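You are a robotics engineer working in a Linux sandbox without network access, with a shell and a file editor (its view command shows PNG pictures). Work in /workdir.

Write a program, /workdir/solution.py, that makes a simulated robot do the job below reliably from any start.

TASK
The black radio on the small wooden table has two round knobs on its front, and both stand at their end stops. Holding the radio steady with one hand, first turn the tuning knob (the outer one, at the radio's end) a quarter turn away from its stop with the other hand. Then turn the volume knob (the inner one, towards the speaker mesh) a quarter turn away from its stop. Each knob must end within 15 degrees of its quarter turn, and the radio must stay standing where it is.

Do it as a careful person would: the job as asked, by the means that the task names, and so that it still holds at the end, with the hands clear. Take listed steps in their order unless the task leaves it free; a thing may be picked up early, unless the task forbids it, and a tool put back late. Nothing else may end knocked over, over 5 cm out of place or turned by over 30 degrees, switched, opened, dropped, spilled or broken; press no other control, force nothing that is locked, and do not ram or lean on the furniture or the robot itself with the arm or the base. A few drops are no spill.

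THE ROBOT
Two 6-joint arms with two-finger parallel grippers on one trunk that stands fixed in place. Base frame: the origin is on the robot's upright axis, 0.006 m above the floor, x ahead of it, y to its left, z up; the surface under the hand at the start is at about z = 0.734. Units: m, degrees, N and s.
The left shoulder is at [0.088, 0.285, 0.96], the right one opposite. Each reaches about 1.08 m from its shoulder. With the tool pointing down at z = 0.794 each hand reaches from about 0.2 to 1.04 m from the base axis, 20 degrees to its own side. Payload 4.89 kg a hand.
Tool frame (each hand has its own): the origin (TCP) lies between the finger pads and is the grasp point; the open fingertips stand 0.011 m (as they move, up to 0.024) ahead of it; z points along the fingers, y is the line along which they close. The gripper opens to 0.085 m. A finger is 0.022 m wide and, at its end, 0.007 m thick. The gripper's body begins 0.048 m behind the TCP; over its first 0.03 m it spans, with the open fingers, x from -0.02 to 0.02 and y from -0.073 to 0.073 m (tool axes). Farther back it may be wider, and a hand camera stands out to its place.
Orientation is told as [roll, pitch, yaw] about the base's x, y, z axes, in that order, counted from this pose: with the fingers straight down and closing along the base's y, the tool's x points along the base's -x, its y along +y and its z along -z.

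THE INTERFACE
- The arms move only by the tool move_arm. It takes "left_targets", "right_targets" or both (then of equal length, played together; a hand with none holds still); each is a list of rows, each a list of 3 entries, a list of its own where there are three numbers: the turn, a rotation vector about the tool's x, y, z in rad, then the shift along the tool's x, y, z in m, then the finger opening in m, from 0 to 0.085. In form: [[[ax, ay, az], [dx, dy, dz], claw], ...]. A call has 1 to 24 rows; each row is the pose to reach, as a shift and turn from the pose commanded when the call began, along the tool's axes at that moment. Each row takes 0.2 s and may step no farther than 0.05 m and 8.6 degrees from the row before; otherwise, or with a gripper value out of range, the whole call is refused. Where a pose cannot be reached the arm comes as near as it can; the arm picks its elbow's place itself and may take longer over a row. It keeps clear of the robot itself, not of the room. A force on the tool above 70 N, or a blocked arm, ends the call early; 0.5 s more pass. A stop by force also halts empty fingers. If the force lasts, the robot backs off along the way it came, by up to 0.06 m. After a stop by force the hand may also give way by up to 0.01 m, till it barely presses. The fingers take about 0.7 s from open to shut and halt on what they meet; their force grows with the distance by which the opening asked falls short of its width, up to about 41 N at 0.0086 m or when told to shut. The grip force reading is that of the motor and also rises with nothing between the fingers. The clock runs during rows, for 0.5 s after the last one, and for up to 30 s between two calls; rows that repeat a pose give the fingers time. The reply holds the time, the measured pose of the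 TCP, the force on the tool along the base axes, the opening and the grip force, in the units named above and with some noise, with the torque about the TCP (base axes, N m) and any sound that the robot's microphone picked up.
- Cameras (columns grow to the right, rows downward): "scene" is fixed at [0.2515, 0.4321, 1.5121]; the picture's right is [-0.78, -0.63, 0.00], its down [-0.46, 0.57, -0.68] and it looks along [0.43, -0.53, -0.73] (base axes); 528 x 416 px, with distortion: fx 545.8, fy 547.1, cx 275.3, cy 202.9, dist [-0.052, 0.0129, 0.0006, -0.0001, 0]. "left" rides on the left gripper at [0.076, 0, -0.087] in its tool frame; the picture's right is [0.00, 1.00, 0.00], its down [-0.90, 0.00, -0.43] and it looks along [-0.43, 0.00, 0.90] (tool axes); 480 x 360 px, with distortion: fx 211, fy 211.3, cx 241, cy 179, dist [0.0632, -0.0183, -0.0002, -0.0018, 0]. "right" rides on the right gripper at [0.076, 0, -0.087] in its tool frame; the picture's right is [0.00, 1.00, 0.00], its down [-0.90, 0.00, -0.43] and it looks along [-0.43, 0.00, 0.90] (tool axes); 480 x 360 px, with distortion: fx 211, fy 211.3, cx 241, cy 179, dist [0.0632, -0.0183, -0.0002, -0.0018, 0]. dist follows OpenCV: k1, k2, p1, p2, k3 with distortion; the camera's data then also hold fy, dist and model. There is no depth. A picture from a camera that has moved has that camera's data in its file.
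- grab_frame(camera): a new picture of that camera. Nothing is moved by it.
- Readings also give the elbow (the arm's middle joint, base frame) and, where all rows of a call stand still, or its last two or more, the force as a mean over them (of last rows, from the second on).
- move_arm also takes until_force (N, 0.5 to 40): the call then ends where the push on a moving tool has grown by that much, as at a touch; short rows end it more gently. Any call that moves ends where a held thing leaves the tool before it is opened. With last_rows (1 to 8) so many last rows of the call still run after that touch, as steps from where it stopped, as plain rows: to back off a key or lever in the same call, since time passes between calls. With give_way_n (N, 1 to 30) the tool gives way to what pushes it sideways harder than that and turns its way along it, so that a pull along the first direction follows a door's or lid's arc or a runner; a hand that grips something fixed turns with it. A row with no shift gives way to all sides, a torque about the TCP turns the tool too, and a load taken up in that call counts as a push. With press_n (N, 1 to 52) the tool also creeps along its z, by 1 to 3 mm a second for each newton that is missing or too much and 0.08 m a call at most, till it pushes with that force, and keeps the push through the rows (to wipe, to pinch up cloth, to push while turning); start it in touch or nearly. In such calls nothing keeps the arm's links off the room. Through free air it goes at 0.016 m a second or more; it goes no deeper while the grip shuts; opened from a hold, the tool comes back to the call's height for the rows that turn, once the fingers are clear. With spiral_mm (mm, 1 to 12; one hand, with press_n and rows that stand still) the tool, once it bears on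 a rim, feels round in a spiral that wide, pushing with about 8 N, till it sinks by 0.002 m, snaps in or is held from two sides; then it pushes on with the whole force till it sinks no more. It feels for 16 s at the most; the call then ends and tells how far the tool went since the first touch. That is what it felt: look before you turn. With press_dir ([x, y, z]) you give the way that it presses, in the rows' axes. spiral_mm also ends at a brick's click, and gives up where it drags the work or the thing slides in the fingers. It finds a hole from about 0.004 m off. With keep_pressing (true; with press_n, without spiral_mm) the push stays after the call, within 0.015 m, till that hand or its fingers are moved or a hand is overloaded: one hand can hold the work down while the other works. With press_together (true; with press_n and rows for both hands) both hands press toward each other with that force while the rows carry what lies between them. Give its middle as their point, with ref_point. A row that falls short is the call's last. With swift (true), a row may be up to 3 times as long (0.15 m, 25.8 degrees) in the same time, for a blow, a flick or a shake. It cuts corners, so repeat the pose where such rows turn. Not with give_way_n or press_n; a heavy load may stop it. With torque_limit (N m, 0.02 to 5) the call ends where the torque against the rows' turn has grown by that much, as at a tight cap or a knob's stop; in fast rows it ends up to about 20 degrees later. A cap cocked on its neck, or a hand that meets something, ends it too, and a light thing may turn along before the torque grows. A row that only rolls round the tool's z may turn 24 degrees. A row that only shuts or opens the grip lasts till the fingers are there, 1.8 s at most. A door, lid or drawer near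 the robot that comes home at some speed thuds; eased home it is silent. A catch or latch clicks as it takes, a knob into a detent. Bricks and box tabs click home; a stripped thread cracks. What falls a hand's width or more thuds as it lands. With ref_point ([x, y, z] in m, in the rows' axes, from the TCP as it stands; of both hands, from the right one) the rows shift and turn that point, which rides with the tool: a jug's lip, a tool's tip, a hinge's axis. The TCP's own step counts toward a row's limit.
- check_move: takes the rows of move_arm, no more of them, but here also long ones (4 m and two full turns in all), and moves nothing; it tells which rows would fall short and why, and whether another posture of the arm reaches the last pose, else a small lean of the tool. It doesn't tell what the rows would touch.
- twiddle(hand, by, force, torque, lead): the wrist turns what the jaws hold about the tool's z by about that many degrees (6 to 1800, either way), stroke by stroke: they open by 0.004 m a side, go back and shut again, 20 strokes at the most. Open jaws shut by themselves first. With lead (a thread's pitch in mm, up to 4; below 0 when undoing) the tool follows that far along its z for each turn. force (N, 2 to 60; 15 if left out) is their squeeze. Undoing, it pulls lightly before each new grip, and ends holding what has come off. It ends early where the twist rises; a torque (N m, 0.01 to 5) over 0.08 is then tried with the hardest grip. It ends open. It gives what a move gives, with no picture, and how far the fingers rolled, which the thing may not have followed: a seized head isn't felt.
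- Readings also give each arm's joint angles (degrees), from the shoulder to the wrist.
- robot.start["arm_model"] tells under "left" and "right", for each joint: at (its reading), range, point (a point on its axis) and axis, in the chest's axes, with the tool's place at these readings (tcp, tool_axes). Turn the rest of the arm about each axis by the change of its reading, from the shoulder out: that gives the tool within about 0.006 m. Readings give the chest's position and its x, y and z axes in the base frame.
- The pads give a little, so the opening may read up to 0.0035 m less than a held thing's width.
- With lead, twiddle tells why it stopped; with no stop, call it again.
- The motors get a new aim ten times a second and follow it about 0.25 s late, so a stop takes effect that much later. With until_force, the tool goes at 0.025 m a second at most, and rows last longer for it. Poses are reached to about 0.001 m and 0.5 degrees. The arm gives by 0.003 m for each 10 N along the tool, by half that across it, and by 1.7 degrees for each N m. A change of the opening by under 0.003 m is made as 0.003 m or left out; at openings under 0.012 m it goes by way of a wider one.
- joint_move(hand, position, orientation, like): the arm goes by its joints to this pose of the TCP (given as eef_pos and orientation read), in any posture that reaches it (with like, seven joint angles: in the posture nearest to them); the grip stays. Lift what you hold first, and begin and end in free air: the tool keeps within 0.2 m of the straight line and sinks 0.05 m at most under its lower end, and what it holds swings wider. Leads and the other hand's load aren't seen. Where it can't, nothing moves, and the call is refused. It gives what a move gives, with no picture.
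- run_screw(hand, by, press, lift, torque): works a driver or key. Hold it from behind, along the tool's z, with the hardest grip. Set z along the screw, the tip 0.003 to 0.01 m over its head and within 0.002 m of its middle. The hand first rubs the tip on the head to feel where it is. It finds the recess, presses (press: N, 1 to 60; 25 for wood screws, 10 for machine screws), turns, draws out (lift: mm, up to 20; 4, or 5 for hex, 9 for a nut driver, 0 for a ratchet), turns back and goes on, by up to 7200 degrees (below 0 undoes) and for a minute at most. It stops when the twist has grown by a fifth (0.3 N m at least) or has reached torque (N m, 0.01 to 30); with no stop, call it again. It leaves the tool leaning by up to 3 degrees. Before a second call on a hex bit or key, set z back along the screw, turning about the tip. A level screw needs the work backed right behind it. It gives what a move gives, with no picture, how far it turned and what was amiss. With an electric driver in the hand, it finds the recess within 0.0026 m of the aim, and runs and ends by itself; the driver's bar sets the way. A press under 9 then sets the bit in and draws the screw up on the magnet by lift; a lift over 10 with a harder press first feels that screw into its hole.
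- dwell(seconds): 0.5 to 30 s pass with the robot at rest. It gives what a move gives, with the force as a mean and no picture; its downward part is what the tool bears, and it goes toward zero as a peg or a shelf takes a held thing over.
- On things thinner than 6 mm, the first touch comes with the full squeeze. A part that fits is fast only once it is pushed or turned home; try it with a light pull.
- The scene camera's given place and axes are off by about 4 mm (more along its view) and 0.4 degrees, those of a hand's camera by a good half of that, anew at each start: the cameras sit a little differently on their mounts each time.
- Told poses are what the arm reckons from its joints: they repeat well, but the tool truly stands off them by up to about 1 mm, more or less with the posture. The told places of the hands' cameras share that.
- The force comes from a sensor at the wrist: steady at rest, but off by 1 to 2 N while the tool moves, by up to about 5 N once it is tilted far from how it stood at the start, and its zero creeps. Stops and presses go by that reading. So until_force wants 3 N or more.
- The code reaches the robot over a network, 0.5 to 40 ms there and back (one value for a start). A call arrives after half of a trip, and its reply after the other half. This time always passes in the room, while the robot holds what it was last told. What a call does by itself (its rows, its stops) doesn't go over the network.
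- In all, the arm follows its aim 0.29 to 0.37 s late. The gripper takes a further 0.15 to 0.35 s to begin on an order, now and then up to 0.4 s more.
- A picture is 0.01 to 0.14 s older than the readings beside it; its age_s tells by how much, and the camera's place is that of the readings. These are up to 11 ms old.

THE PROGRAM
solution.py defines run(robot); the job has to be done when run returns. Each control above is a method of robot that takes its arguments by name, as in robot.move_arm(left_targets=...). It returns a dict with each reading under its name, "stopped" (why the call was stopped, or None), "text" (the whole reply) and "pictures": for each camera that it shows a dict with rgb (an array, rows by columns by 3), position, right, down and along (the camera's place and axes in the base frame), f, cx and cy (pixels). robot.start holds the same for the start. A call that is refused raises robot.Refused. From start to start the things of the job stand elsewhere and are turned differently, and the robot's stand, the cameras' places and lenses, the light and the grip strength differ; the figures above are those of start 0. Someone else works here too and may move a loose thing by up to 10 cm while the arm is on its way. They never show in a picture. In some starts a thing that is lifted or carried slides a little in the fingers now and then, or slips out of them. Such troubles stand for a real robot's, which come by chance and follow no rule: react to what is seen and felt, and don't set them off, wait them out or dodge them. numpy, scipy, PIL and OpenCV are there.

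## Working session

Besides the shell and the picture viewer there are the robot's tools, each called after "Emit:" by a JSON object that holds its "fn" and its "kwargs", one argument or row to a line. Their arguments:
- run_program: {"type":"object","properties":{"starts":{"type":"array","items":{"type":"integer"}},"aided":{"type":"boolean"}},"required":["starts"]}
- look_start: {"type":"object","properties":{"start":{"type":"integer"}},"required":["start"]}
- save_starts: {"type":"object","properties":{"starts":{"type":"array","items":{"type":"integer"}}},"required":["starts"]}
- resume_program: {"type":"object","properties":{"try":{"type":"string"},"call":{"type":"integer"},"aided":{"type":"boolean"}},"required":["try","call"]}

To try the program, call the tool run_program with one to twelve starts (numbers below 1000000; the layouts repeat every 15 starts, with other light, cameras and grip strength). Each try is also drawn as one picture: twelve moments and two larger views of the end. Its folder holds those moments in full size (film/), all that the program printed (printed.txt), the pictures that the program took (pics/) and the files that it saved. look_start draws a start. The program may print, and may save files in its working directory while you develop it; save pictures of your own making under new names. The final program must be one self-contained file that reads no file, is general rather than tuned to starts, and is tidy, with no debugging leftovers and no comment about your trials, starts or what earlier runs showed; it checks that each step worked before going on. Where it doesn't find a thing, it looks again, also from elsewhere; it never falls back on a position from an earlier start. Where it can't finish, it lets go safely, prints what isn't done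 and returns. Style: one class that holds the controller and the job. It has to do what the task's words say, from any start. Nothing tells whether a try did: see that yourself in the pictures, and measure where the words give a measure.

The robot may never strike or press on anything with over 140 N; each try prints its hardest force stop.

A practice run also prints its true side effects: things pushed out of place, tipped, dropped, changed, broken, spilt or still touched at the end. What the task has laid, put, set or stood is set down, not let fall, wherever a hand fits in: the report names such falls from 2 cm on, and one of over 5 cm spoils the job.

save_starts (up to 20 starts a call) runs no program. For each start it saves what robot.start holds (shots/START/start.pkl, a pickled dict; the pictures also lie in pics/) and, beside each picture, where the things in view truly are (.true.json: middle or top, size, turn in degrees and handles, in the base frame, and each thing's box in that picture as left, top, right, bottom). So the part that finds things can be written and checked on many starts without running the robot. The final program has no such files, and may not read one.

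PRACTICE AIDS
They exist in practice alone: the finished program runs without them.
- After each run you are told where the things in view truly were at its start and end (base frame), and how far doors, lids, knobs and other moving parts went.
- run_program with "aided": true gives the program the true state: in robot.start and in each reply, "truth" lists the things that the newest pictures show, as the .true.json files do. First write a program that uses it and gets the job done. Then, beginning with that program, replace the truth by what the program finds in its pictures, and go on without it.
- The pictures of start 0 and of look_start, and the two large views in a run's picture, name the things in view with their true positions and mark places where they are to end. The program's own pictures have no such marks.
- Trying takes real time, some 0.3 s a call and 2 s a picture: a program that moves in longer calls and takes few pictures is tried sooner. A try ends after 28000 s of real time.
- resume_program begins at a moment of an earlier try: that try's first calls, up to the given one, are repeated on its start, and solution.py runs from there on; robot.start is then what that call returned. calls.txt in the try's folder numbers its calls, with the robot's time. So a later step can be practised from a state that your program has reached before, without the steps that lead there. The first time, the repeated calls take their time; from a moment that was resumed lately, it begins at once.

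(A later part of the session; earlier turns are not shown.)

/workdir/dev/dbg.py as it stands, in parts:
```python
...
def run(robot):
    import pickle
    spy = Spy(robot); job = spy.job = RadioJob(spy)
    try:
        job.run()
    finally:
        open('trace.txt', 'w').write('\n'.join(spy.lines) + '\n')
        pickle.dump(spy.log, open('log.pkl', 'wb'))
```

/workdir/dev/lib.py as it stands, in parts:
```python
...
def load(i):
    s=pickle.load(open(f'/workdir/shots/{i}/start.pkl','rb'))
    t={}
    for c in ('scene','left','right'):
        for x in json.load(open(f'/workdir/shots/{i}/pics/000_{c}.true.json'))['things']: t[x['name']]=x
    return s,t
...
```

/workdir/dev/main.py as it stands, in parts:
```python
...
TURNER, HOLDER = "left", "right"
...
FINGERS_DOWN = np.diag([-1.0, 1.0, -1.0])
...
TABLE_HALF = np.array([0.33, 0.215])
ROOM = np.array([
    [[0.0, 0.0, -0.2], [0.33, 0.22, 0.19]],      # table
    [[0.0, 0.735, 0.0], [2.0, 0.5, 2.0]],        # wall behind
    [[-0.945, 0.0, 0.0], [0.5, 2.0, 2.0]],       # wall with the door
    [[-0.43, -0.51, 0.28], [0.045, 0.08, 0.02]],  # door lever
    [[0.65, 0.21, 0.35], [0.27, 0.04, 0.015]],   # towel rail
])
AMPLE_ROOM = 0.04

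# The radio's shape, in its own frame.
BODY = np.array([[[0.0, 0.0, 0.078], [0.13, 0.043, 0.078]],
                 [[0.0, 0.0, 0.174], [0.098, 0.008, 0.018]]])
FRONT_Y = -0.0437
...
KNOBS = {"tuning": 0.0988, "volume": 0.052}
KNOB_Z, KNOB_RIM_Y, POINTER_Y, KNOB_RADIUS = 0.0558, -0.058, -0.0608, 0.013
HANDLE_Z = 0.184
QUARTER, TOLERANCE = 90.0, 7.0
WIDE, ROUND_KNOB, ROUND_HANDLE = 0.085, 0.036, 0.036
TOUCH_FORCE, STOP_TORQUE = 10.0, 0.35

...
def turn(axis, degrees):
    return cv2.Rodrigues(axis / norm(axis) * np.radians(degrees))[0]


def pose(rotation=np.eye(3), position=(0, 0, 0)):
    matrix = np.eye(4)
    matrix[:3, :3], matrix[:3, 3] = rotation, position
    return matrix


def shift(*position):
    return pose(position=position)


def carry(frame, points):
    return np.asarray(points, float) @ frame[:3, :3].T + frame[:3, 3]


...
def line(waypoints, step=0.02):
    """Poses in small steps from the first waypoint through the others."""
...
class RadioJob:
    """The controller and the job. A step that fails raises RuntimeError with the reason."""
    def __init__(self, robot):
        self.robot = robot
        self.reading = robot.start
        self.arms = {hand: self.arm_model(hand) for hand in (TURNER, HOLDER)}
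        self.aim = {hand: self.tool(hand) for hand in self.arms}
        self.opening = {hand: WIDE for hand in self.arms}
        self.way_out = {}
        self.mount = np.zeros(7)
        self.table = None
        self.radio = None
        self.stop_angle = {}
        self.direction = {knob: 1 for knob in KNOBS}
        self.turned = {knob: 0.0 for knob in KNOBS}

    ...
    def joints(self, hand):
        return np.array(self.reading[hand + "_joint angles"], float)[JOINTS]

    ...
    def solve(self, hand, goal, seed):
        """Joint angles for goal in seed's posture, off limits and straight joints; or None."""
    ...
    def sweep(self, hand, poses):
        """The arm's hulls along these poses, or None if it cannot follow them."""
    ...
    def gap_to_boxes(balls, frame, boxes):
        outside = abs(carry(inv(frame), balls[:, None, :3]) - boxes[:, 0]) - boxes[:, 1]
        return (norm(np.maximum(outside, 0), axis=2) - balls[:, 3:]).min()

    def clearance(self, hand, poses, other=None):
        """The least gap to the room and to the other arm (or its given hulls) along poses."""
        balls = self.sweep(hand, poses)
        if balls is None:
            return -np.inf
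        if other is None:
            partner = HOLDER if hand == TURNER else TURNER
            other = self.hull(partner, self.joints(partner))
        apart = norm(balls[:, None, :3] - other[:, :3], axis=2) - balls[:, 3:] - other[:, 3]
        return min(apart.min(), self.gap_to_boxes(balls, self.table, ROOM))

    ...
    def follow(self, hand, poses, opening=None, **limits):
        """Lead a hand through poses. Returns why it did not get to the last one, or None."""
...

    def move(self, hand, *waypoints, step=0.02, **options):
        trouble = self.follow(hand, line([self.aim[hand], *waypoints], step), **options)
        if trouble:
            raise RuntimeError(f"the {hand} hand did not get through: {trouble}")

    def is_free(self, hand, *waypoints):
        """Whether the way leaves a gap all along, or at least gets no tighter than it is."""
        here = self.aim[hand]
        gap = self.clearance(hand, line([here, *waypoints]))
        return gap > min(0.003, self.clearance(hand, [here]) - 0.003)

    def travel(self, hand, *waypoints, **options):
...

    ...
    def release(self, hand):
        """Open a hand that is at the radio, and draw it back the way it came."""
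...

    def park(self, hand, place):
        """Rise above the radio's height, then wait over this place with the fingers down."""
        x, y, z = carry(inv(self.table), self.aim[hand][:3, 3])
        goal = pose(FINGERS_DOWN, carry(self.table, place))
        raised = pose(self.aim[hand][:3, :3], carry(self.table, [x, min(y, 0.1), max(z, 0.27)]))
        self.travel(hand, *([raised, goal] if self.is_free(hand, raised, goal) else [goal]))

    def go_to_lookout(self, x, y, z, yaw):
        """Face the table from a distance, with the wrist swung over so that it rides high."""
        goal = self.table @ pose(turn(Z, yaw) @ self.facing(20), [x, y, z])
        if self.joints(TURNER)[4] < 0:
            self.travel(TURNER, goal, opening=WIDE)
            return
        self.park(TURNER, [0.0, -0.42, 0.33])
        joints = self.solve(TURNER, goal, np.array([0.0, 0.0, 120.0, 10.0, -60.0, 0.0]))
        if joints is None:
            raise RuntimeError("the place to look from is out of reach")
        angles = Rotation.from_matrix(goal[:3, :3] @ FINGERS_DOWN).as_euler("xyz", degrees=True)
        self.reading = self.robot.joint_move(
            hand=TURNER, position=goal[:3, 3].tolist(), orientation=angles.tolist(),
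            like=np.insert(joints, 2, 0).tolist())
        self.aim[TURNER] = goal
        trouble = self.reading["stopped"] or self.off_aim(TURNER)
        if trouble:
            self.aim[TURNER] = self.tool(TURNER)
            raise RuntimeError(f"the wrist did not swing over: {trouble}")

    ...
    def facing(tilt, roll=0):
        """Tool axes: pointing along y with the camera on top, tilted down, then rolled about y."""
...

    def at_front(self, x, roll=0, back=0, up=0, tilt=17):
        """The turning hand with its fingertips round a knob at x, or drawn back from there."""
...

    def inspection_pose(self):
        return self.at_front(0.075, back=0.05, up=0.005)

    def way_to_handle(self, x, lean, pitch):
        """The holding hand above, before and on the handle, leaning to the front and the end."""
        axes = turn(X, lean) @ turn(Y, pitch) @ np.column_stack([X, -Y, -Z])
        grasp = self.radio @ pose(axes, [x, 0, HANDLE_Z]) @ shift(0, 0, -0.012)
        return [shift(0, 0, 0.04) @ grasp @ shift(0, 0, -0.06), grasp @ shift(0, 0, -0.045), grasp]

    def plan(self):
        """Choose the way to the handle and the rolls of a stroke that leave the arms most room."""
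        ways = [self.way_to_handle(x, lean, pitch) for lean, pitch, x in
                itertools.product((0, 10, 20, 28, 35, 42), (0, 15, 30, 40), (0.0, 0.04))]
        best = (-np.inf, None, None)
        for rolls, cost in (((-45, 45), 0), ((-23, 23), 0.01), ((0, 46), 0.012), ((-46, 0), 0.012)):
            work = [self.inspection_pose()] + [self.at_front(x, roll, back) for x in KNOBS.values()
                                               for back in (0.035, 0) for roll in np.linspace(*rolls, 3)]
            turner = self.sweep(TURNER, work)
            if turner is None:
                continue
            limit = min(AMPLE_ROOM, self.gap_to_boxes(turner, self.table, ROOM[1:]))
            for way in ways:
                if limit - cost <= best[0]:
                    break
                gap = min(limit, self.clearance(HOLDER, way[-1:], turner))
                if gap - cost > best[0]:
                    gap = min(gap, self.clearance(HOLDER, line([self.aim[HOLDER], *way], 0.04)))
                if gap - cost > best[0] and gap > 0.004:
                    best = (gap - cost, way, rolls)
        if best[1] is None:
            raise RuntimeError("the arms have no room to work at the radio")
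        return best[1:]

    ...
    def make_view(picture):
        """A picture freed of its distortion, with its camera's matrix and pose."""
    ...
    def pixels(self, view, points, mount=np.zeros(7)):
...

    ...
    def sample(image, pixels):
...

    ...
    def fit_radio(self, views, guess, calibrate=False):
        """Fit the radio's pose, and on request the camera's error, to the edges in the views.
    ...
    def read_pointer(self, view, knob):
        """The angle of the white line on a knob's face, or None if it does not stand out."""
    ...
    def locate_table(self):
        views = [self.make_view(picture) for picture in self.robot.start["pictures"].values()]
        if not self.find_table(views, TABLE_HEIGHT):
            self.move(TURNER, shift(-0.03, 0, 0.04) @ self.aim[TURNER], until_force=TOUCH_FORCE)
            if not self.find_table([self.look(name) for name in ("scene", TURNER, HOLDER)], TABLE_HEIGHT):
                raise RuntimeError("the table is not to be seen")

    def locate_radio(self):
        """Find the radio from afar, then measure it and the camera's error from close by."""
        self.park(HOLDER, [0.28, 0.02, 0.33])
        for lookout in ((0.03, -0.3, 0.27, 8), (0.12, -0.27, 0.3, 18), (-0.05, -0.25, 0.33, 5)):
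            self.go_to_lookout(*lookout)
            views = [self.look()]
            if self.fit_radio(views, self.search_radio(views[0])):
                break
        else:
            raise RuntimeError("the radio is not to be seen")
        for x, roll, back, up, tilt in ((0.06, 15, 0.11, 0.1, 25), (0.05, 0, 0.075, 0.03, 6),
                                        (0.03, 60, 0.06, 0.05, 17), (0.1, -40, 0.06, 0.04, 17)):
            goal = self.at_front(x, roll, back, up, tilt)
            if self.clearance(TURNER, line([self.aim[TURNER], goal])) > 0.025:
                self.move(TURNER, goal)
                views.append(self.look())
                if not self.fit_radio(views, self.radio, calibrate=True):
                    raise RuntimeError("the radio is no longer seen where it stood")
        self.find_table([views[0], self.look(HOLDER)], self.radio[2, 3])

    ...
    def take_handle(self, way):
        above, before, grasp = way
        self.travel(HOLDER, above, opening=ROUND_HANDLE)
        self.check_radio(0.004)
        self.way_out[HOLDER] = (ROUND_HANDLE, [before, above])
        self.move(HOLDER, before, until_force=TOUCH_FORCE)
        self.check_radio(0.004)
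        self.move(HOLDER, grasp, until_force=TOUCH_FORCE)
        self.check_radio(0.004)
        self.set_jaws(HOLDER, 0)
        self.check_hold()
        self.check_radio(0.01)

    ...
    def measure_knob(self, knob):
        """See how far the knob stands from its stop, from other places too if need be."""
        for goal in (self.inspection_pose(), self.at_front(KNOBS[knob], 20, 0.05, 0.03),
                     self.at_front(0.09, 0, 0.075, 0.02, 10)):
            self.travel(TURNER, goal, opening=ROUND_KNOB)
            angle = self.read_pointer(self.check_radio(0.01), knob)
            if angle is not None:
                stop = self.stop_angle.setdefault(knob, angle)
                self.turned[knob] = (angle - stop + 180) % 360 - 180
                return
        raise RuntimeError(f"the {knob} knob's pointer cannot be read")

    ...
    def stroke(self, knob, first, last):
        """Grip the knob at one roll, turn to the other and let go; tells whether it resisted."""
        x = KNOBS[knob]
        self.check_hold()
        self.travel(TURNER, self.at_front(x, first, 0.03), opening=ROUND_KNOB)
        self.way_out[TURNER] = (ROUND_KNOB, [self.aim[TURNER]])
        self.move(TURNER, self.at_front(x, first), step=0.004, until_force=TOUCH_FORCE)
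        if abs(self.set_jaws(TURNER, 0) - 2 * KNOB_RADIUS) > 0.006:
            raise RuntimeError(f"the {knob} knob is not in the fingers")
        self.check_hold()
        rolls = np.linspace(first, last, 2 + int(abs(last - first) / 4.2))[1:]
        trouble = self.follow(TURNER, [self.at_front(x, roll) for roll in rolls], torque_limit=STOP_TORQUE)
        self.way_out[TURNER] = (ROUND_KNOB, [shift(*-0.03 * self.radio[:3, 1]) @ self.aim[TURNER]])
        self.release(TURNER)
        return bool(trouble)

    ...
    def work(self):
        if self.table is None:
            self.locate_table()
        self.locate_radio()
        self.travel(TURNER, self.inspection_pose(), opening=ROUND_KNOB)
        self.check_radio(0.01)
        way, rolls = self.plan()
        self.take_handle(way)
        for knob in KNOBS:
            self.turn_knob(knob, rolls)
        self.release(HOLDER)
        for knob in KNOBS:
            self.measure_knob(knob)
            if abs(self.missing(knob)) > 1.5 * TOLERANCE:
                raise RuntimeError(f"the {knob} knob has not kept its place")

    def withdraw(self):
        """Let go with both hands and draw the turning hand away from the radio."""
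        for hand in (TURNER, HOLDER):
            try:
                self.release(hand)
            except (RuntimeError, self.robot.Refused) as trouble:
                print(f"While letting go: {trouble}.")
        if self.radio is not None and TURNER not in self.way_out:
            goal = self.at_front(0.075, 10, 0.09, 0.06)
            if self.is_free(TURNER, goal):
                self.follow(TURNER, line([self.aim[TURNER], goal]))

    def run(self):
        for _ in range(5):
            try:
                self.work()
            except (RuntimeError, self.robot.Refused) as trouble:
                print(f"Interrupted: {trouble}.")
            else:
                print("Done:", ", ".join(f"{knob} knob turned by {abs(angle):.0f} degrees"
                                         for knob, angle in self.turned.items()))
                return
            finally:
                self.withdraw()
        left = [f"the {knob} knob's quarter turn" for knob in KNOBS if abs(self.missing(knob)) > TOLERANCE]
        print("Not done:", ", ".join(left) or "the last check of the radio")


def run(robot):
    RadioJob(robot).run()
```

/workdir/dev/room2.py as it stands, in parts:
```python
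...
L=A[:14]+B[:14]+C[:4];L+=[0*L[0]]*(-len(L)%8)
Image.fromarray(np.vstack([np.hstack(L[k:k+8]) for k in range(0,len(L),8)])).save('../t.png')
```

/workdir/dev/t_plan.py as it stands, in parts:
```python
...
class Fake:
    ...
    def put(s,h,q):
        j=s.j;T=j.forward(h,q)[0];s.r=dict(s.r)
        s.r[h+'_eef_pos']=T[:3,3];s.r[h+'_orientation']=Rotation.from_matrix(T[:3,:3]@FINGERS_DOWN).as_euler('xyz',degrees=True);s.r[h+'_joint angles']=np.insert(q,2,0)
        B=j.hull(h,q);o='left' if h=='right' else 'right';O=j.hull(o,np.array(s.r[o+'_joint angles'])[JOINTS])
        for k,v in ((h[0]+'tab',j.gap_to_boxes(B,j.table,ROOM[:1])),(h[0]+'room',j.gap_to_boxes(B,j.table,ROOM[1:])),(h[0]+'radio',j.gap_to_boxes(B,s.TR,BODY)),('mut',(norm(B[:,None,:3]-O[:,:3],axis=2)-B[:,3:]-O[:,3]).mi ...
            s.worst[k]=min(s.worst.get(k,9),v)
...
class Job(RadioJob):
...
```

View /workdir/t.png

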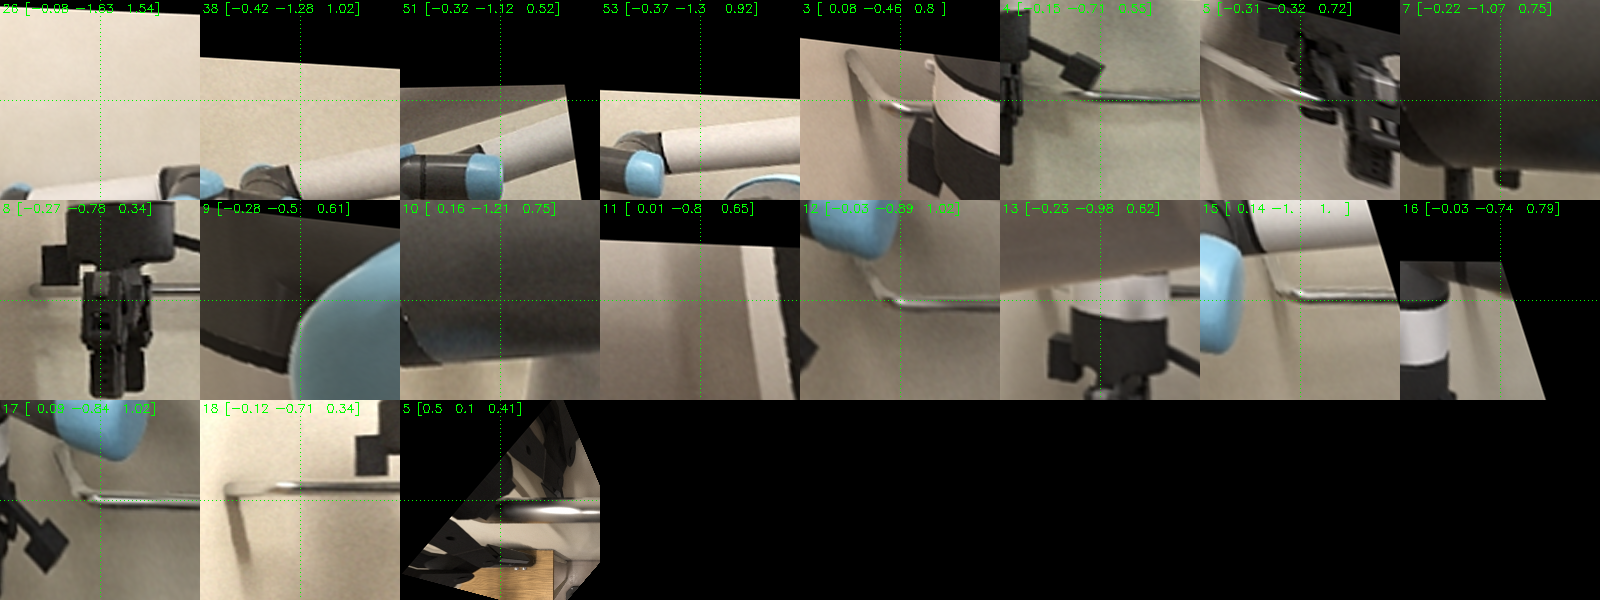

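```bash
cd /workdir/dev; python3 - <<'E'
s=open('main.py').read()
def rep(a,b):
    global s
    assert s.count(a)==1,a
    s=s.replace(a,b)
def between(a,b,new):
    global s
    i=s.index(a);j=s.index(b,i);s=s[:i]+new+s[j:]
between('ROOM = np.array([','AMPLE_ROOM','''TABLE = np.array([[[0.0, 0.0, -0.2], [0.33, 0.22, 0.19]]])
WALLS = np.array([[[0.0, 0.735, 0.0], [2.0, 0.5, 2.0]],             # behind the table
                  [[-0.945, 0.0, 0.0], [0.5, 2.0, 2.0]]])           # beside it, with the door
FITTINGS = np.array([[[-0.43, -0.51, 0.28], [0.045, 0.08, 0.015]],  # door lever
                     [[0.66, 0.2, 0.36], [0.27, 0.055, 0.01]]])     # towel rail
OBSTACLES = np.vstack([WALLS, FITTINGS])
''')
between('BODY = ','FRONT_Y','')
rep('TOUCH_FORCE, STOP_TORQUE = 10.0, 0.35','TOUCH_FORCE, STOP_TORQUE = 8.0, 0.3')
rep("        self.way_out = {}\n","        self.way_out = {}\n        self.wary = False\n")
rep('''        """The least gap to the room and to the other arm (or its given hulls) along poses."""
        balls = self.sweep(hand, poses)
        if balls is None:
''','''        """The least gap to the obstacles and the other arm (or its given hulls) along poses."""
        balls = self.sweep(hand, poses)
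        if balls is None or self.gap_to_boxes(balls, self.table, TABLE) < 0:
''')
rep("self.gap_to_boxes(balls, self.table, ROOM))","self.gap_to_boxes(balls, self.table, OBSTACLES))")
rep("ROOM[1:]","OBSTACLES")
between('    def move(self','    def is_free','''    def try_move(self, hand, *waypoints, step=0.02, opening=None, gently=False):
        """Move in straight lines; on meeting something, back off a little and return why.

        Gentle moves end at a light touch. Once anything has been met, all moves are gentle.
        """
        path = [self.aim[hand]] + line([self.aim[hand], *waypoints], step)
        limits = {"until_force": TOUCH_FORCE} if gently or self.wary else {}
        trouble = self.follow(hand, path[1:], opening, **limits)
        if trouble:
            self.wary = True
            reached = np.argmin([norm(goal[:3, 3] - self.aim[hand][:3, 3]) for goal in path])
            back = path[max(0, reached - round(0.02 / step))]
            self.follow(hand, line([self.aim[hand], back]), until_force=TOUCH_FORCE)
        return trouble

    def move(self, hand, *waypoints, **options):
        trouble = self.try_move(hand, *waypoints, **options)
        if trouble:
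            raise RuntimeError(f"the {hand} hand did not get through: {trouble}")

''')
between('    def park(self','        joints = self.solve(TURNER, goal, np.array','''    def get_clear(self, hand):
        """Feel the way off the walls and above the radio's height.

        A fitting that lies between the fingers is left upwards, any other sideways.
        """
        here = self.aim[hand]
        x, y, z = carry(inv(self.table), here[:3, 3])
        inside = [np.clip(x, -0.25, 0.4), min(y, 0.04)]
        sideways = [[*inside, z + 0.005], [*inside, max(z + 0.005, 0.26)]]
        upwards = [[x, y, z + 0.09], [*inside, z + 0.09]]
        throat = np.array([[*carry(here, [0, 0, -0.03]), 0.042]])
        astride = self.gap_to_boxes(throat, self.table, FITTINGS) < 0
        for route in (upwards, sideways) if astride else (sideways, upwards):
            waypoints = [pose(here[:3, :3], place) for place in carry(self.table, route)]
            if not self.try_move(hand, here, *waypoints, step=0.004, gently=True):
                return
        raise RuntimeError(f"the {hand} hand is hemmed in")

    def park(self, hand):
        """Wait high above the table's level with the fingers down."""
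        goal = pose(FINGERS_DOWN, carry(self.table, PARKING[hand]))
        raised = shift(0, 0, 0.03) @ self.aim[hand]
        self.travel(hand, *([raised, goal] if self.is_free(hand, raised, goal) else [goal]))

    def go_to_lookout(self, place, yaw, tilt):
        """Face the table from a distance, with the wrist swung over so that it rides high."""
        goal = self.table @ pose(turn(Z, yaw) @ self.facing(tilt), place)
        if self.joints(TURNER)[4] < 0:
            self.travel(TURNER, goal, opening=WIDE)
            return
        for hand in (HOLDER, TURNER):
            self.get_clear(hand)
            self.park(hand)
''')
rep('AMPLE_ROOM = 0.04\n','''AMPLE_ROOM = 0.04
PARKING = {HOLDER: [0.28, 0.02, 0.33], TURNER: [0.0, -0.42, 0.33]}
LOOKOUTS = (([0.03, -0.3, 0.27], 8, 30), ([0.03, -0.33, 0.3], 25, 42), ([0.14, -0.28, 0.3], 0, 38),
            ([0.0, -0.2, 0.27], 5, 25))  # place, yaw, tilt
''')
between('    def inspection_pose','    def way_to_handle','''    def viewpoint(self, x=0.075, roll=0, back=0.05, up=0.005, tilt=17):
        """A pose before the radio's front, swung aside as far as the arm needs for room."""
        straight = self.at_front(x, roll, back, up, tilt)

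        def room(goal):
            balls = self.sweep(TURNER, [goal])
            if balls is None:
                return -np.inf
            return min(AMPLE_ROOM, self.gap_to_boxes(balls, self.table, OBSTACLES))

        return max((pose(turn(Z, yaw) @ straight[:3, :3], straight[:3, 3]) for yaw in (0, 10, 20, 30)),
                   key=room)

''')
between('        for rolls, cost in','            turner = self.sweep','''        for rolls, cost in STROKES:
            work = [self.viewpoint()] + [self.at_front(x, roll, back) for x, back, roll in itertools.product(
                KNOBS.values(), (0.03, 0), np.linspace(*rolls, 3))]
''')
rep('WIDE, ROUND_KNOB','''# First and last roll of a stroke, and how much more room it must leave to be preferred.
STROKES = (((-45, 45), 0), ((-23, 23), 0.01), ((0, 46), 0.012), ((-46, 0), 0.012), ((20, 51), 0.016))
WIDE, ROUND_KNOB''')
rep('self.move(TURNER, shift(-0.03, 0, 0.04) @ self.aim[TURNER], until_force=TOUCH_FORCE)','self.move(TURNER, shift(-0.1, 0, 0.04) @ self.aim[TURNER], gently=True)')
between('        self.park(HOLDER, [0.28','            self.go_to_lookout(*lookout)','        for lookout in LOOKOUTS:\n')
rep('''            goal = self.at_front(x, roll, back, up, tilt)
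            if self.clearance''','''            goal = self.viewpoint(x, roll, back, up, tilt)
            if self.clearance''')
rep('self.move(HOLDER, before, until_force=TOUCH_FORCE)','self.move(HOLDER, before, gently=True)')
rep('self.move(HOLDER, grasp, until_force=TOUCH_FORCE)','self.move(HOLDER, grasp, gently=True)')
rep('step=0.004, until_force=TOUCH_FORCE)\n        if abs','step=0.004, gently=True)\n        if abs')
between('        for goal in (self.inspection_pose()','            angle = self.read_pointer','''        for place in ((), (KNOBS[knob], 20, 0.05, 0.03), (0.09, 0, 0.075, 0.02, 10)):
            self.travel(TURNER, self.viewpoint(*place), opening=ROUND_KNOB)
''')
rep('self.travel(TURNER, self.inspection_pose(), opening','self.travel(TURNER, self.viewpoint(), opening')
between('        rolls = np.linspace(first, last','        self.way_out[TURNER] = (ROUND_KNOB, [shift','''        poses = [self.at_front(x, roll) for roll in np.linspace(first, last, 2 + int(abs(last - first) / 3.8))]
        for row in range(1, len(poses), 8):  # in parts, as the torque's zero drifts with the roll
            trouble = self.follow(TURNER, poses[row:row + 8], torque_limit=STOP_TORQUE)
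            if trouble:
                break
''')
between('    def withdraw(self)','    def run(self)','''    def withdraw(self):
        """Let go with both hands and take them away from the radio, as far as that works."""
        steps = [lambda: self.release(TURNER), lambda: self.release(HOLDER)]
        if self.radio is not None:
            steps += [lambda: TURNER in self.way_out or self.travel(TURNER, self.viewpoint(0.075, 10, 0.1, 0.06)),
                      lambda: HOLDER in self.way_out or self.park(HOLDER)]
        for step in steps:
            try:
                step()
            except (RuntimeError, self.robot.Refused) as trouble:
                print(f"While letting go: {trouble}.")

''')
open('main.py','w').write(s)
t=open('t_plan.py').read().replace('ROOM[:1]','TABLE').replace('ROOM[1:]','OBSTACLES');open('t_plan.py','w').write(t)
E
python3 t_plan.py 90 | tail -n +10
cat > t_ptr2.py <<'E'
import pickle,numpy as np,main,glob,sys
from main import *
j=RadioJob.__new__(RadioJob);D=[]
for f in sorted(glob.glob(sys.argv[1]+'/log.pkl')):
    for l in pickle.load(open(f,'rb')):
        if 'measure_knob' in l['who']:
            j.mount=l['mount'];v=j.make_view(l['pic'])
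            if j.fit_radio([v],l['radio']): D.append((v,j.radio,j.mount))
for y in (-.0598,-.0601,-.0604,-.0608):
    main.POINTER_Y=y;A=[]
    for v,j.radio,j.mount in D: A+=[j.read_pointer(v,k) for k in KNOBS]
    A=(np.array(A,float)+180)%360-180;a=A[A<45];b=A[A>45];print(y,len(A),np.isnan(A).sum(),a.mean().round(1),a.min(),a.max(),b.mean().round(1),b.min(),b.max())
E
python3 t_ptr2.py '../runs/006*'
```

```text
9 [0.01 0.18] -2.0 (-45, 45) lean 35 pitch -0 t 0.4 5 rroom15 rradio27 mut28 ltab25 lradio44
10 [-0.19 -0.05] 19.0 (-45, 45) lean 0 pitch 30 t 0.1 5 rradio26 ltab25 lradio44
11 [ 0.05 -0.06] 7.0 (-45, 45) lean 0 pitch -0 t 0.1 5 rradio32 ltab25 lradio44
12 [-0.08  0.02] -5.0 (-45, 45) lean 0 pitch -0 t 0.1 5 rradio32 ltab25 lradio44
13 [0.05 0.12] 0.0 (-45, 45) lean 20 pitch -0 t 0.2 5 rradio32 ltab25 lradio44
14 [ 0.  -0.1] -9.0 (-45, 45) lean 0 pitch -0 t 0.1 5 rradio32 ltab27 lradio44
19 [0.2  0.18] 2.0 (-45, 45) lean 42 pitch 40 t 1.1 5 rroom13 rradio11 mut21 ltab25 lradio44
20 [-0.2   0.17] 1.0 (-45, 45) lean 35 pitch 15 t 0.4 5 rroom-15 rradio25 mut31 ltab25 lradio44
25 [0.2  0.17] -3.0 (-45, 45) lean 42 pitch 40 t 1.0 5 rroom25 rradio11 mut25 ltab25 lradio44
28 [0.2  0.18] -2.0 (-45, 45) lean 42 pitch 40 t 1.0 5 rroom24 rradio11 mut25 ltab25 lradio44
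32 [0.2  0.18] -0.0 (-45, 45) lean 42 pitch 40 t 1.0 5 rroom18 rradio11 mut22 ltab25 lradio44
35 [ 0.2 -0.1] 11.0 (-45, 45) lean 0 pitch -0 t 0.1 5 rroom-15 rradio32 ltab25 lradio44
36 [0.2  0.18] -1.0 (-45, 45) lean 42 pitch 40 t 1.1 5 rroom11 rradio11 mut26 ltab25 lradio44
50 [0.2  0.17] 1.0 (-45, 45) lean 42 pitch 40 t 1.0 5 rroom-15 rradio11 mut23 ltab25 lradio44
59 [0.2  0.18] -1.0 (-45, 45) lean 42 pitch 40 t 0.9 5 rroom22 rradio11 mut25 ltab25 lradio44
64 [0.2  0.18] -2.0 (-45, 45) lean 42 pitch 40 t 0.9 5 rroom23 rradio11 mut25 ltab25 lradio44
65 [-0.2  -0.14] -1.0 (-45, 45) lean 0 pitch 15 t 0.1 5 rroom-15 rradio31 ltab37 lroom41 lradio44
80 [-0.2  -0.14] 9.0 (-45, 45) lean 0 pitch 15 t 0.1 5 rroom-15 rradio31 ltab32 lradio44
82 [0.16 0.18] 2.0 (-45, 45) lean 42 pitch 40 t 0.8 5 rroom11 rradio11 mut25 ltab25 lradio44
95 [0.2  0.12] -15.0 (-45, 45) lean 20 pitch 40 t 0.2 5 rroom-15 rradio24 ltab25 lradio44
-0.0598 24 0 -1.2 -2.0 1.0 90.7 88.0 94.0
-0.0601 24 0 -0.9 -2.0 1.0 89.0 87.0 92.0
-0.0604 24 0 -0.9 -1.0 0.0 87.1 85.0 90.0
-0.0608 24 0 -0.6 -1.0 0.0 84.7 83.0 87.0
```

```bash
cd /workdir/dev; sed -i 's/-0.0608, 0.013/-0.06, 0.013/' main.py; cat > t_l9.py <<'E'
import sys;sys.argv=['',0]
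exec(open('t_plan.py').read().split("for n,(st,TT,TR) in enumerate(C)")[0])
st,TT,TR=C[9];f=Fake(st);j=f.j=Job(f);f.TR=TR;j.table=TT;j.locate_radio();j.travel(TURNER,j.viewpoint())
turner=j.sweep(TURNER,[j.viewpoint()]+[j.at_front(x,r,b) for x in KNOBS.values() for b in (.03,0) for r in (-45,0,45)])
for lean,pitch,x in itertools.product((28,35,42),(0,15,30,40),(-.04,0,.04)):
    way=j.way_to_handle(x,lean,pitch);o=[]
    for P in (line([j.aim[HOLDER],way[0]]),way[:1],way[2:]):
        B=j.sweep(HOLDER,P)
        if B is not None:o.append([round(1000*j.gap_to_boxes(B,TT,b)) for b in (WALLS,FITTINGS)])
    print(lean,pitch,x,o,round(1000*max(-1,j.clearance(HOLDER,way[2:],turner))),B is not None and round(1000*j.gap_to_boxes(B,TR,BODY)))
E
python3 t_l9.py
```

```text
28 0 -0.04 [[55, 106], [55, 160], [27, 125]] 27 33
28 0 0 [[56, 105], [56, 162], [28, 118]] 28 33
28 0 0.04 [[57, 104], [57, 156], [29, 106]] 29 33
28 15 -0.04 [[54, 106], [54, 140], [26, 102]] 26 31
28 15 0 [[55, 105], [55, 120], [27, 87]] 27 31
28 15 0.04 [[56, 86], [56, 86], [29, 68]] 29 31
28 30 -0.04 [[49, 68], [49, 74], [23, 65]] 23 17
28 30 0 [[50, 37], [50, 36], [25, 48]] 25 24
28 30 0.04 [[51, 6], [51, 6], [26, 23]] 23 27
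28 40 -0.04 [[43, 21], [43, 27], [20, 42]] 20 -5
28 40 0 [[44, -12], [44, -12], [21, 25]] 21 13
28 40 0.04 [[45, -26], [45, -26], [23, 17]] 17 23
35 0 -0.04 [[69, 107], [69, 173], [35, 137]] 29 27
35 0 0 [[70, 106], [70, 171], [36, 128]] 25 27
35 0 0.04 [[71, 105], [71, 162], [37, 115]] 31 27
35 15 -0.04 [[68, 106], [68, 147], [34, 113]] 7 26
35 15 0 [[69, 105], [69, 124], [35, 98]] 19 26
35 15 0.04 [[70, 89], [70, 89], [36, 81]] 29 26
35 30 -0.04 [[63, 74], [63, 84], [32, 79]] 16 17
35 30 0 [[64, 47], [64, 47], [33, 63]] 23 22
35 30 0.04 [[65, 18], [65, 18], [34, 42]] 33 22
35 40 -0.04 [[57, 32], [57, 39], [29, 55]] 26 -5
35 40 0 [[58, 4], [58, 4], [30, 41]] 30 13
35 40 0.04 [[59, -9], [59, -9], [32, 33]] 32 18
42 0 -0.04 [[82, 108], [82, 184], [42, 148]] -4 21
42 0 0 [[83, 107], [83, 179], [43, 138]] -8 21
42 0 0.04 [[84, 106], [84, 169], [44, 126]] 0 21
42 15 -0.04 [[80, 107], [80, 156], [41, 124]] -24 20
42 15 0 [[81, 106], [81, 133], [42, 111]] -9 19
42 15 0.04 [[82, 97], [83, 100], [43, 97]] -2 19
42 30 -0.04 [[74, 83], [74, 98], [39, 93]] -8 16
42 30 0 [[75, 61], [75, 63], [40, 77]] -1 16
42 30 0.04 [[76, 37], [76, 37], [41, 63]] 19 15
42 40 -0.04 [[68, 47], [68, 56], [36, 68]] 10 -6
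42 40 0 [[69, 24], [69, 25], [37, 56]] 24 12
42 40 0.04 [[70, 12], [70, 12], [38, 48]] 27 12
```

```bash
cd /workdir/dev; sed -i 's/(0, 15, 30, 40), (0.0, 0.04))/(0, 15, 30, 40), (0.015, 0.04))/' main.py; cat main.py dbg.py > ../solution.py
```

```text
(no output)
```

Emit:
{"fn": "run_program", "kwargs": {
  "starts": [5,1,2,3,4,6,7,8,10,11,12,13]
}}

```text
start 5: the program ran to its end; ended at 117 s after 62 calls; force stops 0; side effects: none; picture: runs/008_start5/film.png
truly, at the start (base frame, m): radio middle [0.759, -0.214, 0.838], turned -138.0 degrees; radio tuning knob middle [0.651, -0.241, 0.798], turned to 0.0 degrees (shut 0.0, open 270.0); radio volume knob middle [0.686, -0.21, 0.798], turned to 0.0 degrees (shut 0.0, open 270.0)
truly, at the end (base frame, m): radio middle [0.759, -0.214, 0.838], turned -139.0 degrees; radio tuning knob middle [0.651, -0.241, 0.798], turned to 90.0 degrees (shut 0.0, open 270.0); radio volume knob middle [0.686, -0.21, 0.798], turned to 90.0 degrees (shut 0.0, open 270.0)
truly, parts that move: radio tuning knob turns from 0 (shut) to 270 (open) degrees: 0 at the start, 0 to 90.2 on the way, 90 at the end; radio volume knob turns from 0 (shut) to 270 (open) degrees: 0 at the start, 0 to 90 on the way, 90 at the end
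Done: tuning knob turned by 87 degrees, volume knob turned by 89 degrees

start 1: the program ran to its end; ended at 110 s after 60 calls; force stops 0; side effects: none; picture: runs/008_start1/film.png
truly, at the start (base frame, m): radio middle [0.797, 0.162, 0.844], turned -131.0 degrees; radio tuning knob middle [0.693, 0.122, 0.804], turned to 0.0 degrees (shut 0.0, open 270.0); radio volume knob middle [0.724, 0.157, 0.804], turned to 0.0 degrees (shut 0.0, open 270.0)
truly, at the end (base frame, m): radio middle [0.797, 0.161, 0.844], turned -131.0 degrees; radio tuning knob middle [0.693, 0.121, 0.804], turned to 90.0 degrees (shut 0.0, open 270.0); radio volume knob middle [0.724, 0.156, 0.804], turned to 89.9 degrees (shut 0.0, open 270.0)
truly, parts that move: radio tuning knob turns from 0 (shut) to 270 (open) degrees: 0 at the start, 0 to 90.1 on the way, 90 at the end; radio volume knob turns from 0 (shut) to 270 (open) degrees: 0 at the start, 0 to 89.9 on the way, 89.9 at the end
Done: tuning knob turned by 88 degrees, volume knob turned by 89 degrees

start 2: the program ran to its end; ended at 107 s after 60 calls; force stops 0; side effects: none; picture: runs/008_start2/film.png
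truly, at the start (base frame, m): radio middle [0.643, -0.118, 0.835], turned -149.0 degrees; radio tuning knob middle [0.532, -0.126, 0.794], turned to 0.0 degrees (shut 0.0, open 270.0); radio volume knob middle [0.572, -0.101, 0.794], turned to 0.0 degrees (shut 0.0, open 270.0)
truly, at the end (base frame, m): radio middle [0.643, -0.118, 0.835], turned -148.0 degrees; radio tuning knob middle [0.532, -0.126, 0.794], turned to 90.0 degrees (shut 0.0, open 270.0); radio volume knob middle [0.572, -0.102, 0.794], turned to 89.9 degrees (shut 0.0, open 270.0)
truly, parts that move: radio tuning knob turns from 0 (shut) to 270 (open) degrees: 0 at the start, 0 to 90.1 on the way, 90 at the end; radio volume knob turns from 0 (shut) to 270 (open) degrees: 0 at the start, 0 to 89.9 on the way, 89.9 at the end
Done: tuning knob turned by 90 degrees, volume knob turned by 92 degrees

start 3: the program ran to its end; ended at 105 s after 60 calls; force stops 0; side effects: none; picture: runs/008_start3/film.png
truly, at the start (base frame, m): radio middle [0.785, -0.211, 0.843], turned -136.0 degrees; radio tuning knob middle [0.678, -0.244, 0.803], turned to 0.0 degrees (shut 0.0, open 270.0); radio volume knob middle [0.712, -0.211, 0.803], turned to 0.0 degrees (shut 0.0, open 270.0)
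truly, at the end (base frame, m): radio middle [0.785, -0.212, 0.843], turned -136.0 degrees; radio tuning knob middle [0.678, -0.244, 0.803], turned to 90.0 degrees (shut 0.0, open 270.0); radio volume knob middle [0.712, -0.211, 0.803], turned to 90.0 degrees (shut 0.0, open 270.0)
truly, parts that move: radio tuning knob turns from 0 (shut) to 270 (open) degrees: 0 at the start, 0 to 90.3 on the way, 90 at the end; radio volume knob turns from 0 (shut) to 270 (open) degrees: 0 at the start, 0 to 90 on the way, 90 at the end
Done: tuning knob turned by 90 degrees, volume knob turned by 89 degrees

start 4: the program ran to its end; ended at 109 s after 61 calls; force stops 0; side effects: none; picture: runs/008_start4/film.png
truly, at the start (base frame, m): radio middle [0.71, -0.11, 0.84], turned -136.0 degrees; radio tuning knob middle [0.603, -0.142, 0.8], turned to 0.0 degrees (shut 0.0, open 270.0); radio volume knob middle [0.636, -0.109, 0.8], turned to 0.0 degrees (shut 0.0, open 270.0)
truly, at the end (base frame, m): radio middle [0.71, -0.111, 0.84], turned -136.0 degrees; radio tuning knob middle [0.604, -0.142, 0.8], turned to 90.0 degrees (shut 0.0, open 270.0); radio volume knob middle [0.637, -0.11, 0.8], turned to 90.2 degrees (shut 0.0, open 270.0)
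truly, parts that move: radio tuning knob turns from 0 (shut) to 270 (open) degrees: 0 at the start, 0 to 90.4 on the way, 90 at the end; radio volume knob turns from 0 (shut) to 270 (open) degrees: 0 at the start, 0 to 90.3 on the way, 90.2 at the end
Done: tuning knob turned by 87 degrees, volume knob turned by 90 degrees

start 6: the program ran to its end; ended at 109 s after 61 calls; force stops 0; side effects: none; picture: runs/008_start6/film.png
truly, at the start (base frame, m): radio middle [0.926, 0.107, 0.832], turned -139.0 degrees; radio tuning knob middle [0.817, 0.081, 0.792], turned to 0.0 degrees (shut 0.0, open 270.0); radio volume knob middle [0.853, 0.112, 0.792], turned to 0.0 degrees (shut 0.0, open 270.0)
truly, at the end (base frame, m): radio middle [0.925, 0.106, 0.832], turned -139.0 degrees; radio tuning knob middle [0.817, 0.081, 0.792], turned to 90.0 degrees (shut 0.0, open 270.0); radio volume knob middle [0.852, 0.111, 0.792], turned to 90.1 degrees (shut 0.0, open 270.0)
truly, parts that move: radio tuning knob turns from 0 (shut) to 270 (open) degrees: 0 at the start, 0 to 90 on the way, 90 at the end; radio volume knob turns from 0 (shut) to 270 (open) degrees: 0 at the start, 0 to 90.1 on the way, 90.1 at the end
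Done: tuning knob turned by 90 degrees, volume knob turned by 92 degrees

start 7: the program ran to its end; ended at 102 s after 60 calls; force stops 0; side effects: none; picture: runs/008_start7/film.png
truly, at the start (base frame, m): radio middle [0.659, -0.033, 0.84], turned -128.0 degrees; radio tuning knob middle [0.558, -0.079, 0.8], turned to 0.0 degrees (shut 0.0, open 270.0); radio volume knob middle [0.587, -0.042, 0.8], turned to 0.0 degrees (shut 0.0, open 270.0)
truly, at the end (base frame, m): radio middle [0.66, -0.034, 0.84], turned -129.0 degrees; radio tuning knob middle [0.558, -0.079, 0.8], turned to 90.0 degrees (shut 0.0, open 270.0); radio volume knob middle [0.587, -0.042, 0.8], turned to 90.0 degrees (shut 0.0, open 270.0)
truly, parts that move: radio tuning knob turns from 0 (shut) to 270 (open) degrees: 0 at the start, 0 to 90 on the way, 90 at the end; radio volume knob turns from 0 (shut) to 270 (open) degrees: 0 at the start, 0 to 90 on the way, 90 at the end
Done: tuning knob turned by 88 degrees, volume knob turned by 90 degrees

start 8: the program ran to its end; ended at 109 s after 60 calls; force stops 0; side effects: none; picture: runs/008_start8/film.png
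truly, at the start (base frame, m): radio middle [0.888, 0.015, 0.839], turned -129.0 degrees; radio tuning knob middle [0.785, -0.03, 0.799], turned to 0.0 degrees (shut 0.0, open 270.0); radio volume knob middle [0.815, 0.007, 0.799], turned to 0.0 degrees (shut 0.0, open 270.0)
truly, at the end (base frame, m): radio middle [0.888, 0.014, 0.839], turned -129.0 degrees; radio tuning knob middle [0.786, -0.03, 0.799], turned to 90.0 degrees (shut 0.0, open 270.0); radio volume knob middle [0.815, 0.006, 0.799], turned to 89.9 degrees (shut 0.0, open 270.0)
truly, parts that move: radio tuning knob turns from 0 (shut) to 270 (open) degrees: 0 at the start, 0 to 90.1 on the way, 90 at the end; radio volume knob turns from 0 (shut) to 270 (open) degrees: 0 at the start, 0 to 89.9 on the way, 89.9 at the end
Done: tuning knob turned by 95 degrees, volume knob turned by 95 degrees

start 10: the program ran to its end; ended at 109 s after 61 calls; force stops 0; side effects: none; picture: runs/008_start10/film.png
truly, at the start (base frame, m): radio middle [0.852, 0.148, 0.827], turned -119.0 degrees; radio tuning knob middle [0.759, 0.087, 0.786], turned to 0.0 degrees (shut 0.0, open 270.0); radio volume knob middle [0.782, 0.128, 0.786], turned to 0.0 degrees (shut 0.0, open 270.0); back door lever middle [0.757, 0.677, 1.011], turned to -0.0 degrees (shut 0.0, open 40.0)
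truly, at the end (base frame, m): radio middle [0.852, 0.148, 0.827], turned -119.0 degrees; radio tuning knob middle [0.759, 0.087, 0.786], turned to 90.0 degrees (shut 0.0, open 270.0); radio volume knob middle [0.782, 0.128, 0.786], turned to 90.3 degrees (shut 0.0, open 270.0)
truly, parts that move: radio tuning knob turns from 0 (shut) to 270 (open) degrees: 0 at the start, 0 to 90 on the way, 90 at the end; radio volume knob turns from 0 (shut) to 270 (open) degrees: 0 at the start, 0 to 90.3 on the way, 90.3 at the end; back door lever turns from 0 (shut) to 40 (open) degrees: -0 at the start, -0 to -0 on the way, -0 at the end
Done: tuning knob turned by 86 degrees, volume knob turned by 88 degrees

start 11: the program ran to its end; ended at 105 s after 60 calls; force stops 0; side effects: none; picture: runs/008_start11/film.png
truly, at the start (base frame, m): radio middle [0.672, -0.003, 0.843], turned -131.0 degrees; radio tuning knob middle [0.568, -0.044, 0.803], turned to 0.0 degrees (shut 0.0, open 270.0); radio volume knob middle [0.599, -0.009, 0.803], turned to 0.0 degrees (shut 0.0, open 270.0)
truly, at the end (base frame, m): radio middle [0.672, -0.004, 0.843], turned -131.0 degrees; radio tuning knob middle [0.568, -0.044, 0.803], turned to 90.1 degrees (shut 0.0, open 270.0); radio volume knob middle [0.599, -0.009, 0.803], turned to 89.6 degrees (shut 0.0, open 270.0)
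truly, parts that move: radio tuning knob turns from 0 (shut) to 270 (open) degrees: 0 at the start, 0 to 90.3 on the way, 90.1 at the end; radio volume knob turns from 0 (shut) to 270 (open) degrees: 0 at the start, 0 to 89.6 on the way, 89.6 at the end
Done: tuning knob turned by 90 degrees, volume knob turned by 91 degrees

start 12: the program ran to its end; ended at 106 s after 60 calls; force stops 0; side effects: none; picture: runs/008_start12/film.png
truly, at the start (base frame, m): radio middle [0.821, 0.006, 0.835], turned -139.0 degrees; radio tuning knob middle [0.712, -0.021, 0.795], turned to 0.0 degrees (shut 0.0, open 270.0); radio volume knob middle [0.748, 0.01, 0.795], turned to 0.0 degrees (shut 0.0, open 270.0); back door lever middle [0.723, 0.639, 1.02], turned to -0.0 degrees (shut 0.0, open 40.0)
truly, at the end (base frame, m): radio middle [0.821, 0.006, 0.835], turned -139.0 degrees; radio tuning knob middle [0.713, -0.021, 0.795], turned to 90.0 degrees (shut 0.0, open 270.0); radio volume knob middle [0.748, 0.01, 0.795], turned to 89.9 degrees (shut 0.0, open 270.0)
truly, parts that move: radio tuning knob turns from 0 (shut) to 270 (open) degrees: 0 at the start, 0 to 90.1 on the way, 90 at the end; radio volume knob turns from 0 (shut) to 270 (open) degrees: 0 at the start, 0 to 89.9 on the way, 89.9 at the end; back door lever turns from 0 (shut) to 40 (open) degrees: -0 at the start, -0 to -0 on the way, -0 at the end
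Done: tuning knob turned by 90 degrees, volume knob turned by 90 degrees

start 13: the program ran to its end; ended at 108 s after 60 calls; force stops 0; side effects: none; picture: runs/008_start13/film.png
truly, at the start (base frame, m): radio middle [0.777, -0.142, 0.84], turned -138.0 degrees; radio tuning knob middle [0.669, -0.17, 0.8], turned to 0.0 degrees (shut 0.0, open 270.0); radio volume knob middle [0.704, -0.139, 0.8], turned to 0.0 degrees (shut 0.0, open 270.0)
truly, at the end (base frame, m): radio middle [0.777, -0.142, 0.84], turned -138.0 degrees; radio tuning knob middle [0.67, -0.17, 0.8], turned to 90.0 degrees (shut 0.0, open 270.0); radio volume knob middle [0.704, -0.139, 0.8], turned to 90.1 degrees (shut 0.0, open 270.0)
truly, parts that move: radio tuning knob turns from 0 (shut) to 270 (open) degrees: 0 at the start, 0 to 90 on the way, 90 at the end; radio volume knob turns from 0 (shut) to 270 (open) degrees: 0 at the start, 0 to 90.2 on the way, 90.1 at the end
Done: tuning knob turned by 87 degrees, volume knob turned by 90 degrees
```

```bash
cd /workdir/dev; cat > t_ptr3.py <<'E'
import pickle,numpy as np,main,glob,sys
from main import *
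from PIL import Image
j=RadioJob.__new__(RadioJob);T=[]
np.set_printoptions(suppress=True,precision=1,linewidth=170)
for f in sorted(glob.glob(sys.argv[1]+'/log.pkl')):
    L=[l for l in pickle.load(open(f,'rb')) if 'measure_knob' in l['who']];l=L[-1]
    j.mount=l['mount'];v=j.make_view(l['pic']);j.fit_radio([v],l['radio'])
    U,H=np.meshgrid(np.linspace(.035,.115,400),np.linspace(.018,-.018,181)+KNOB_Z)
    im=j.sample(v['rgb'],j.pixels(v,carry(j.radio,np.dstack([U,0*U+POINTER_Y,H])),j.mount)).clip(0,255).astype(np.uint8);im[90,::4]=(0,255,0)
    cv2.putText(im,f[8:-8]+str([j.read_pointer(v,k) for k in KNOBS]),(2,12),0,.45,(0,255,0));T.append(im)
    rows=[r.split() for r in open(f.replace('log.pkl','trace.txt'))]
    g=lambda r,k:np.array(r[r.index(k)+1:r.index(k)+4],float)
    i=[k for k,r in enumerate(rows) if r[2]=='set_jaws/take_handle'];S=[k for k,r in enumerate(rows) if float(r[4])<.03]
    print(f[8:-8],'mount',j.mount[:3]*1000,'hold dF',g(rows[i[-1]],'RF')-g(rows[i[0]-1],'RF'),rows[i[-1]][5],'knob dF',np.abs([g(rows[k],'LF')-g(rows[S[0]-1],'LF') for k in S]).max(0),'dT',max(abs(g(rows[k],'LT')-g(rows[k-1],'LT'))[1] for k in S).round(2),rows[S[-1]][4])
T+=[0*T[0]]*(-len(T)%4)
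Image.fromarray(np.vstack([np.hstack(T[k:k+4]) for k in range(0,len(T),4)])).save('../t.png')
E
python3 t_ptr3.py '../runs/008*'
```

```text
008_start1 mount [-4.2 -1.3  5.2] hold dF [ 0.2 -1.5 -0.4] 0.0115 knob dF [0.9 1.2 0.9] dT 0.1 0.0272
008_start10 mount [-1.5 -1.8  5.3] hold dF [ 0.6 -2.2  0.5] 0.0119 knob dF [2.  1.  1.9] dT 0.03 0.0273
008_start11 mount [ 1.5 -1.3 -4.1] hold dF [-0.2 -1.5 -0.3] 0.0117 knob dF [1.1 0.8 1.3] dT 0.05 0.0273
008_start12 mount [-2.1  0.2 -5.8] hold dF [-0.1 -1.4 -0.3] 0.0116 knob dF [2.1 1.1 1.8] dT 0.13 0.0272
008_start13 mount [ 1.2 -2.5  2.9] hold dF [-0.1 -1.8 -0.2] 0.0116 knob dF [2.4 2.  1.9] dT 0.05 0.0272
008_start2 mount [-0.4 -0.  -0.4] hold dF [-0.1 -1.8  0.1] 0.0115 knob dF [2.9 3.  0.5] dT 0.07 0.0268
008_start3 mount [ 1.5  0.4 -4. ] hold dF [ 0.3 -1.8 -0.3] 0.0117 knob dF [1.4 2.1 3.4] dT 0.05 0.0273
008_start4 mount [ 1.9 -0.6  3.7] hold dF [-0.3 -1.8  0.7] 0.0116 knob dF [2.  2.8 1.2] dT 0.04 0.0272
008_start5 mount [-3.8 -0.6  2.1] hold dF [-0.2 -2.   0.4] 0.0115 knob dF [2.7 2.  1.5] dT 0.13 0.0274
008_start6 mount [ 1.  -3.5  2.9] hold dF [ 0.8 -1.3  0.1] 0.0119 knob dF [4.3 2.  1.6] dT 0.05 0.0272
008_start7 mount [-0.7 -1.1 -2.2] hold dF [-2.  -2.   0.2] 0.0117 knob dF [0.9 0.6 0.9] dT 0.12 0.0273
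008_start8 mount [-1.7 -3.8 -1.8] hold dF [ 0.3 -1.3  0.7] 0.0115 knob dF [1.1 1.4 1.4] dT 0.04 0.0274
```

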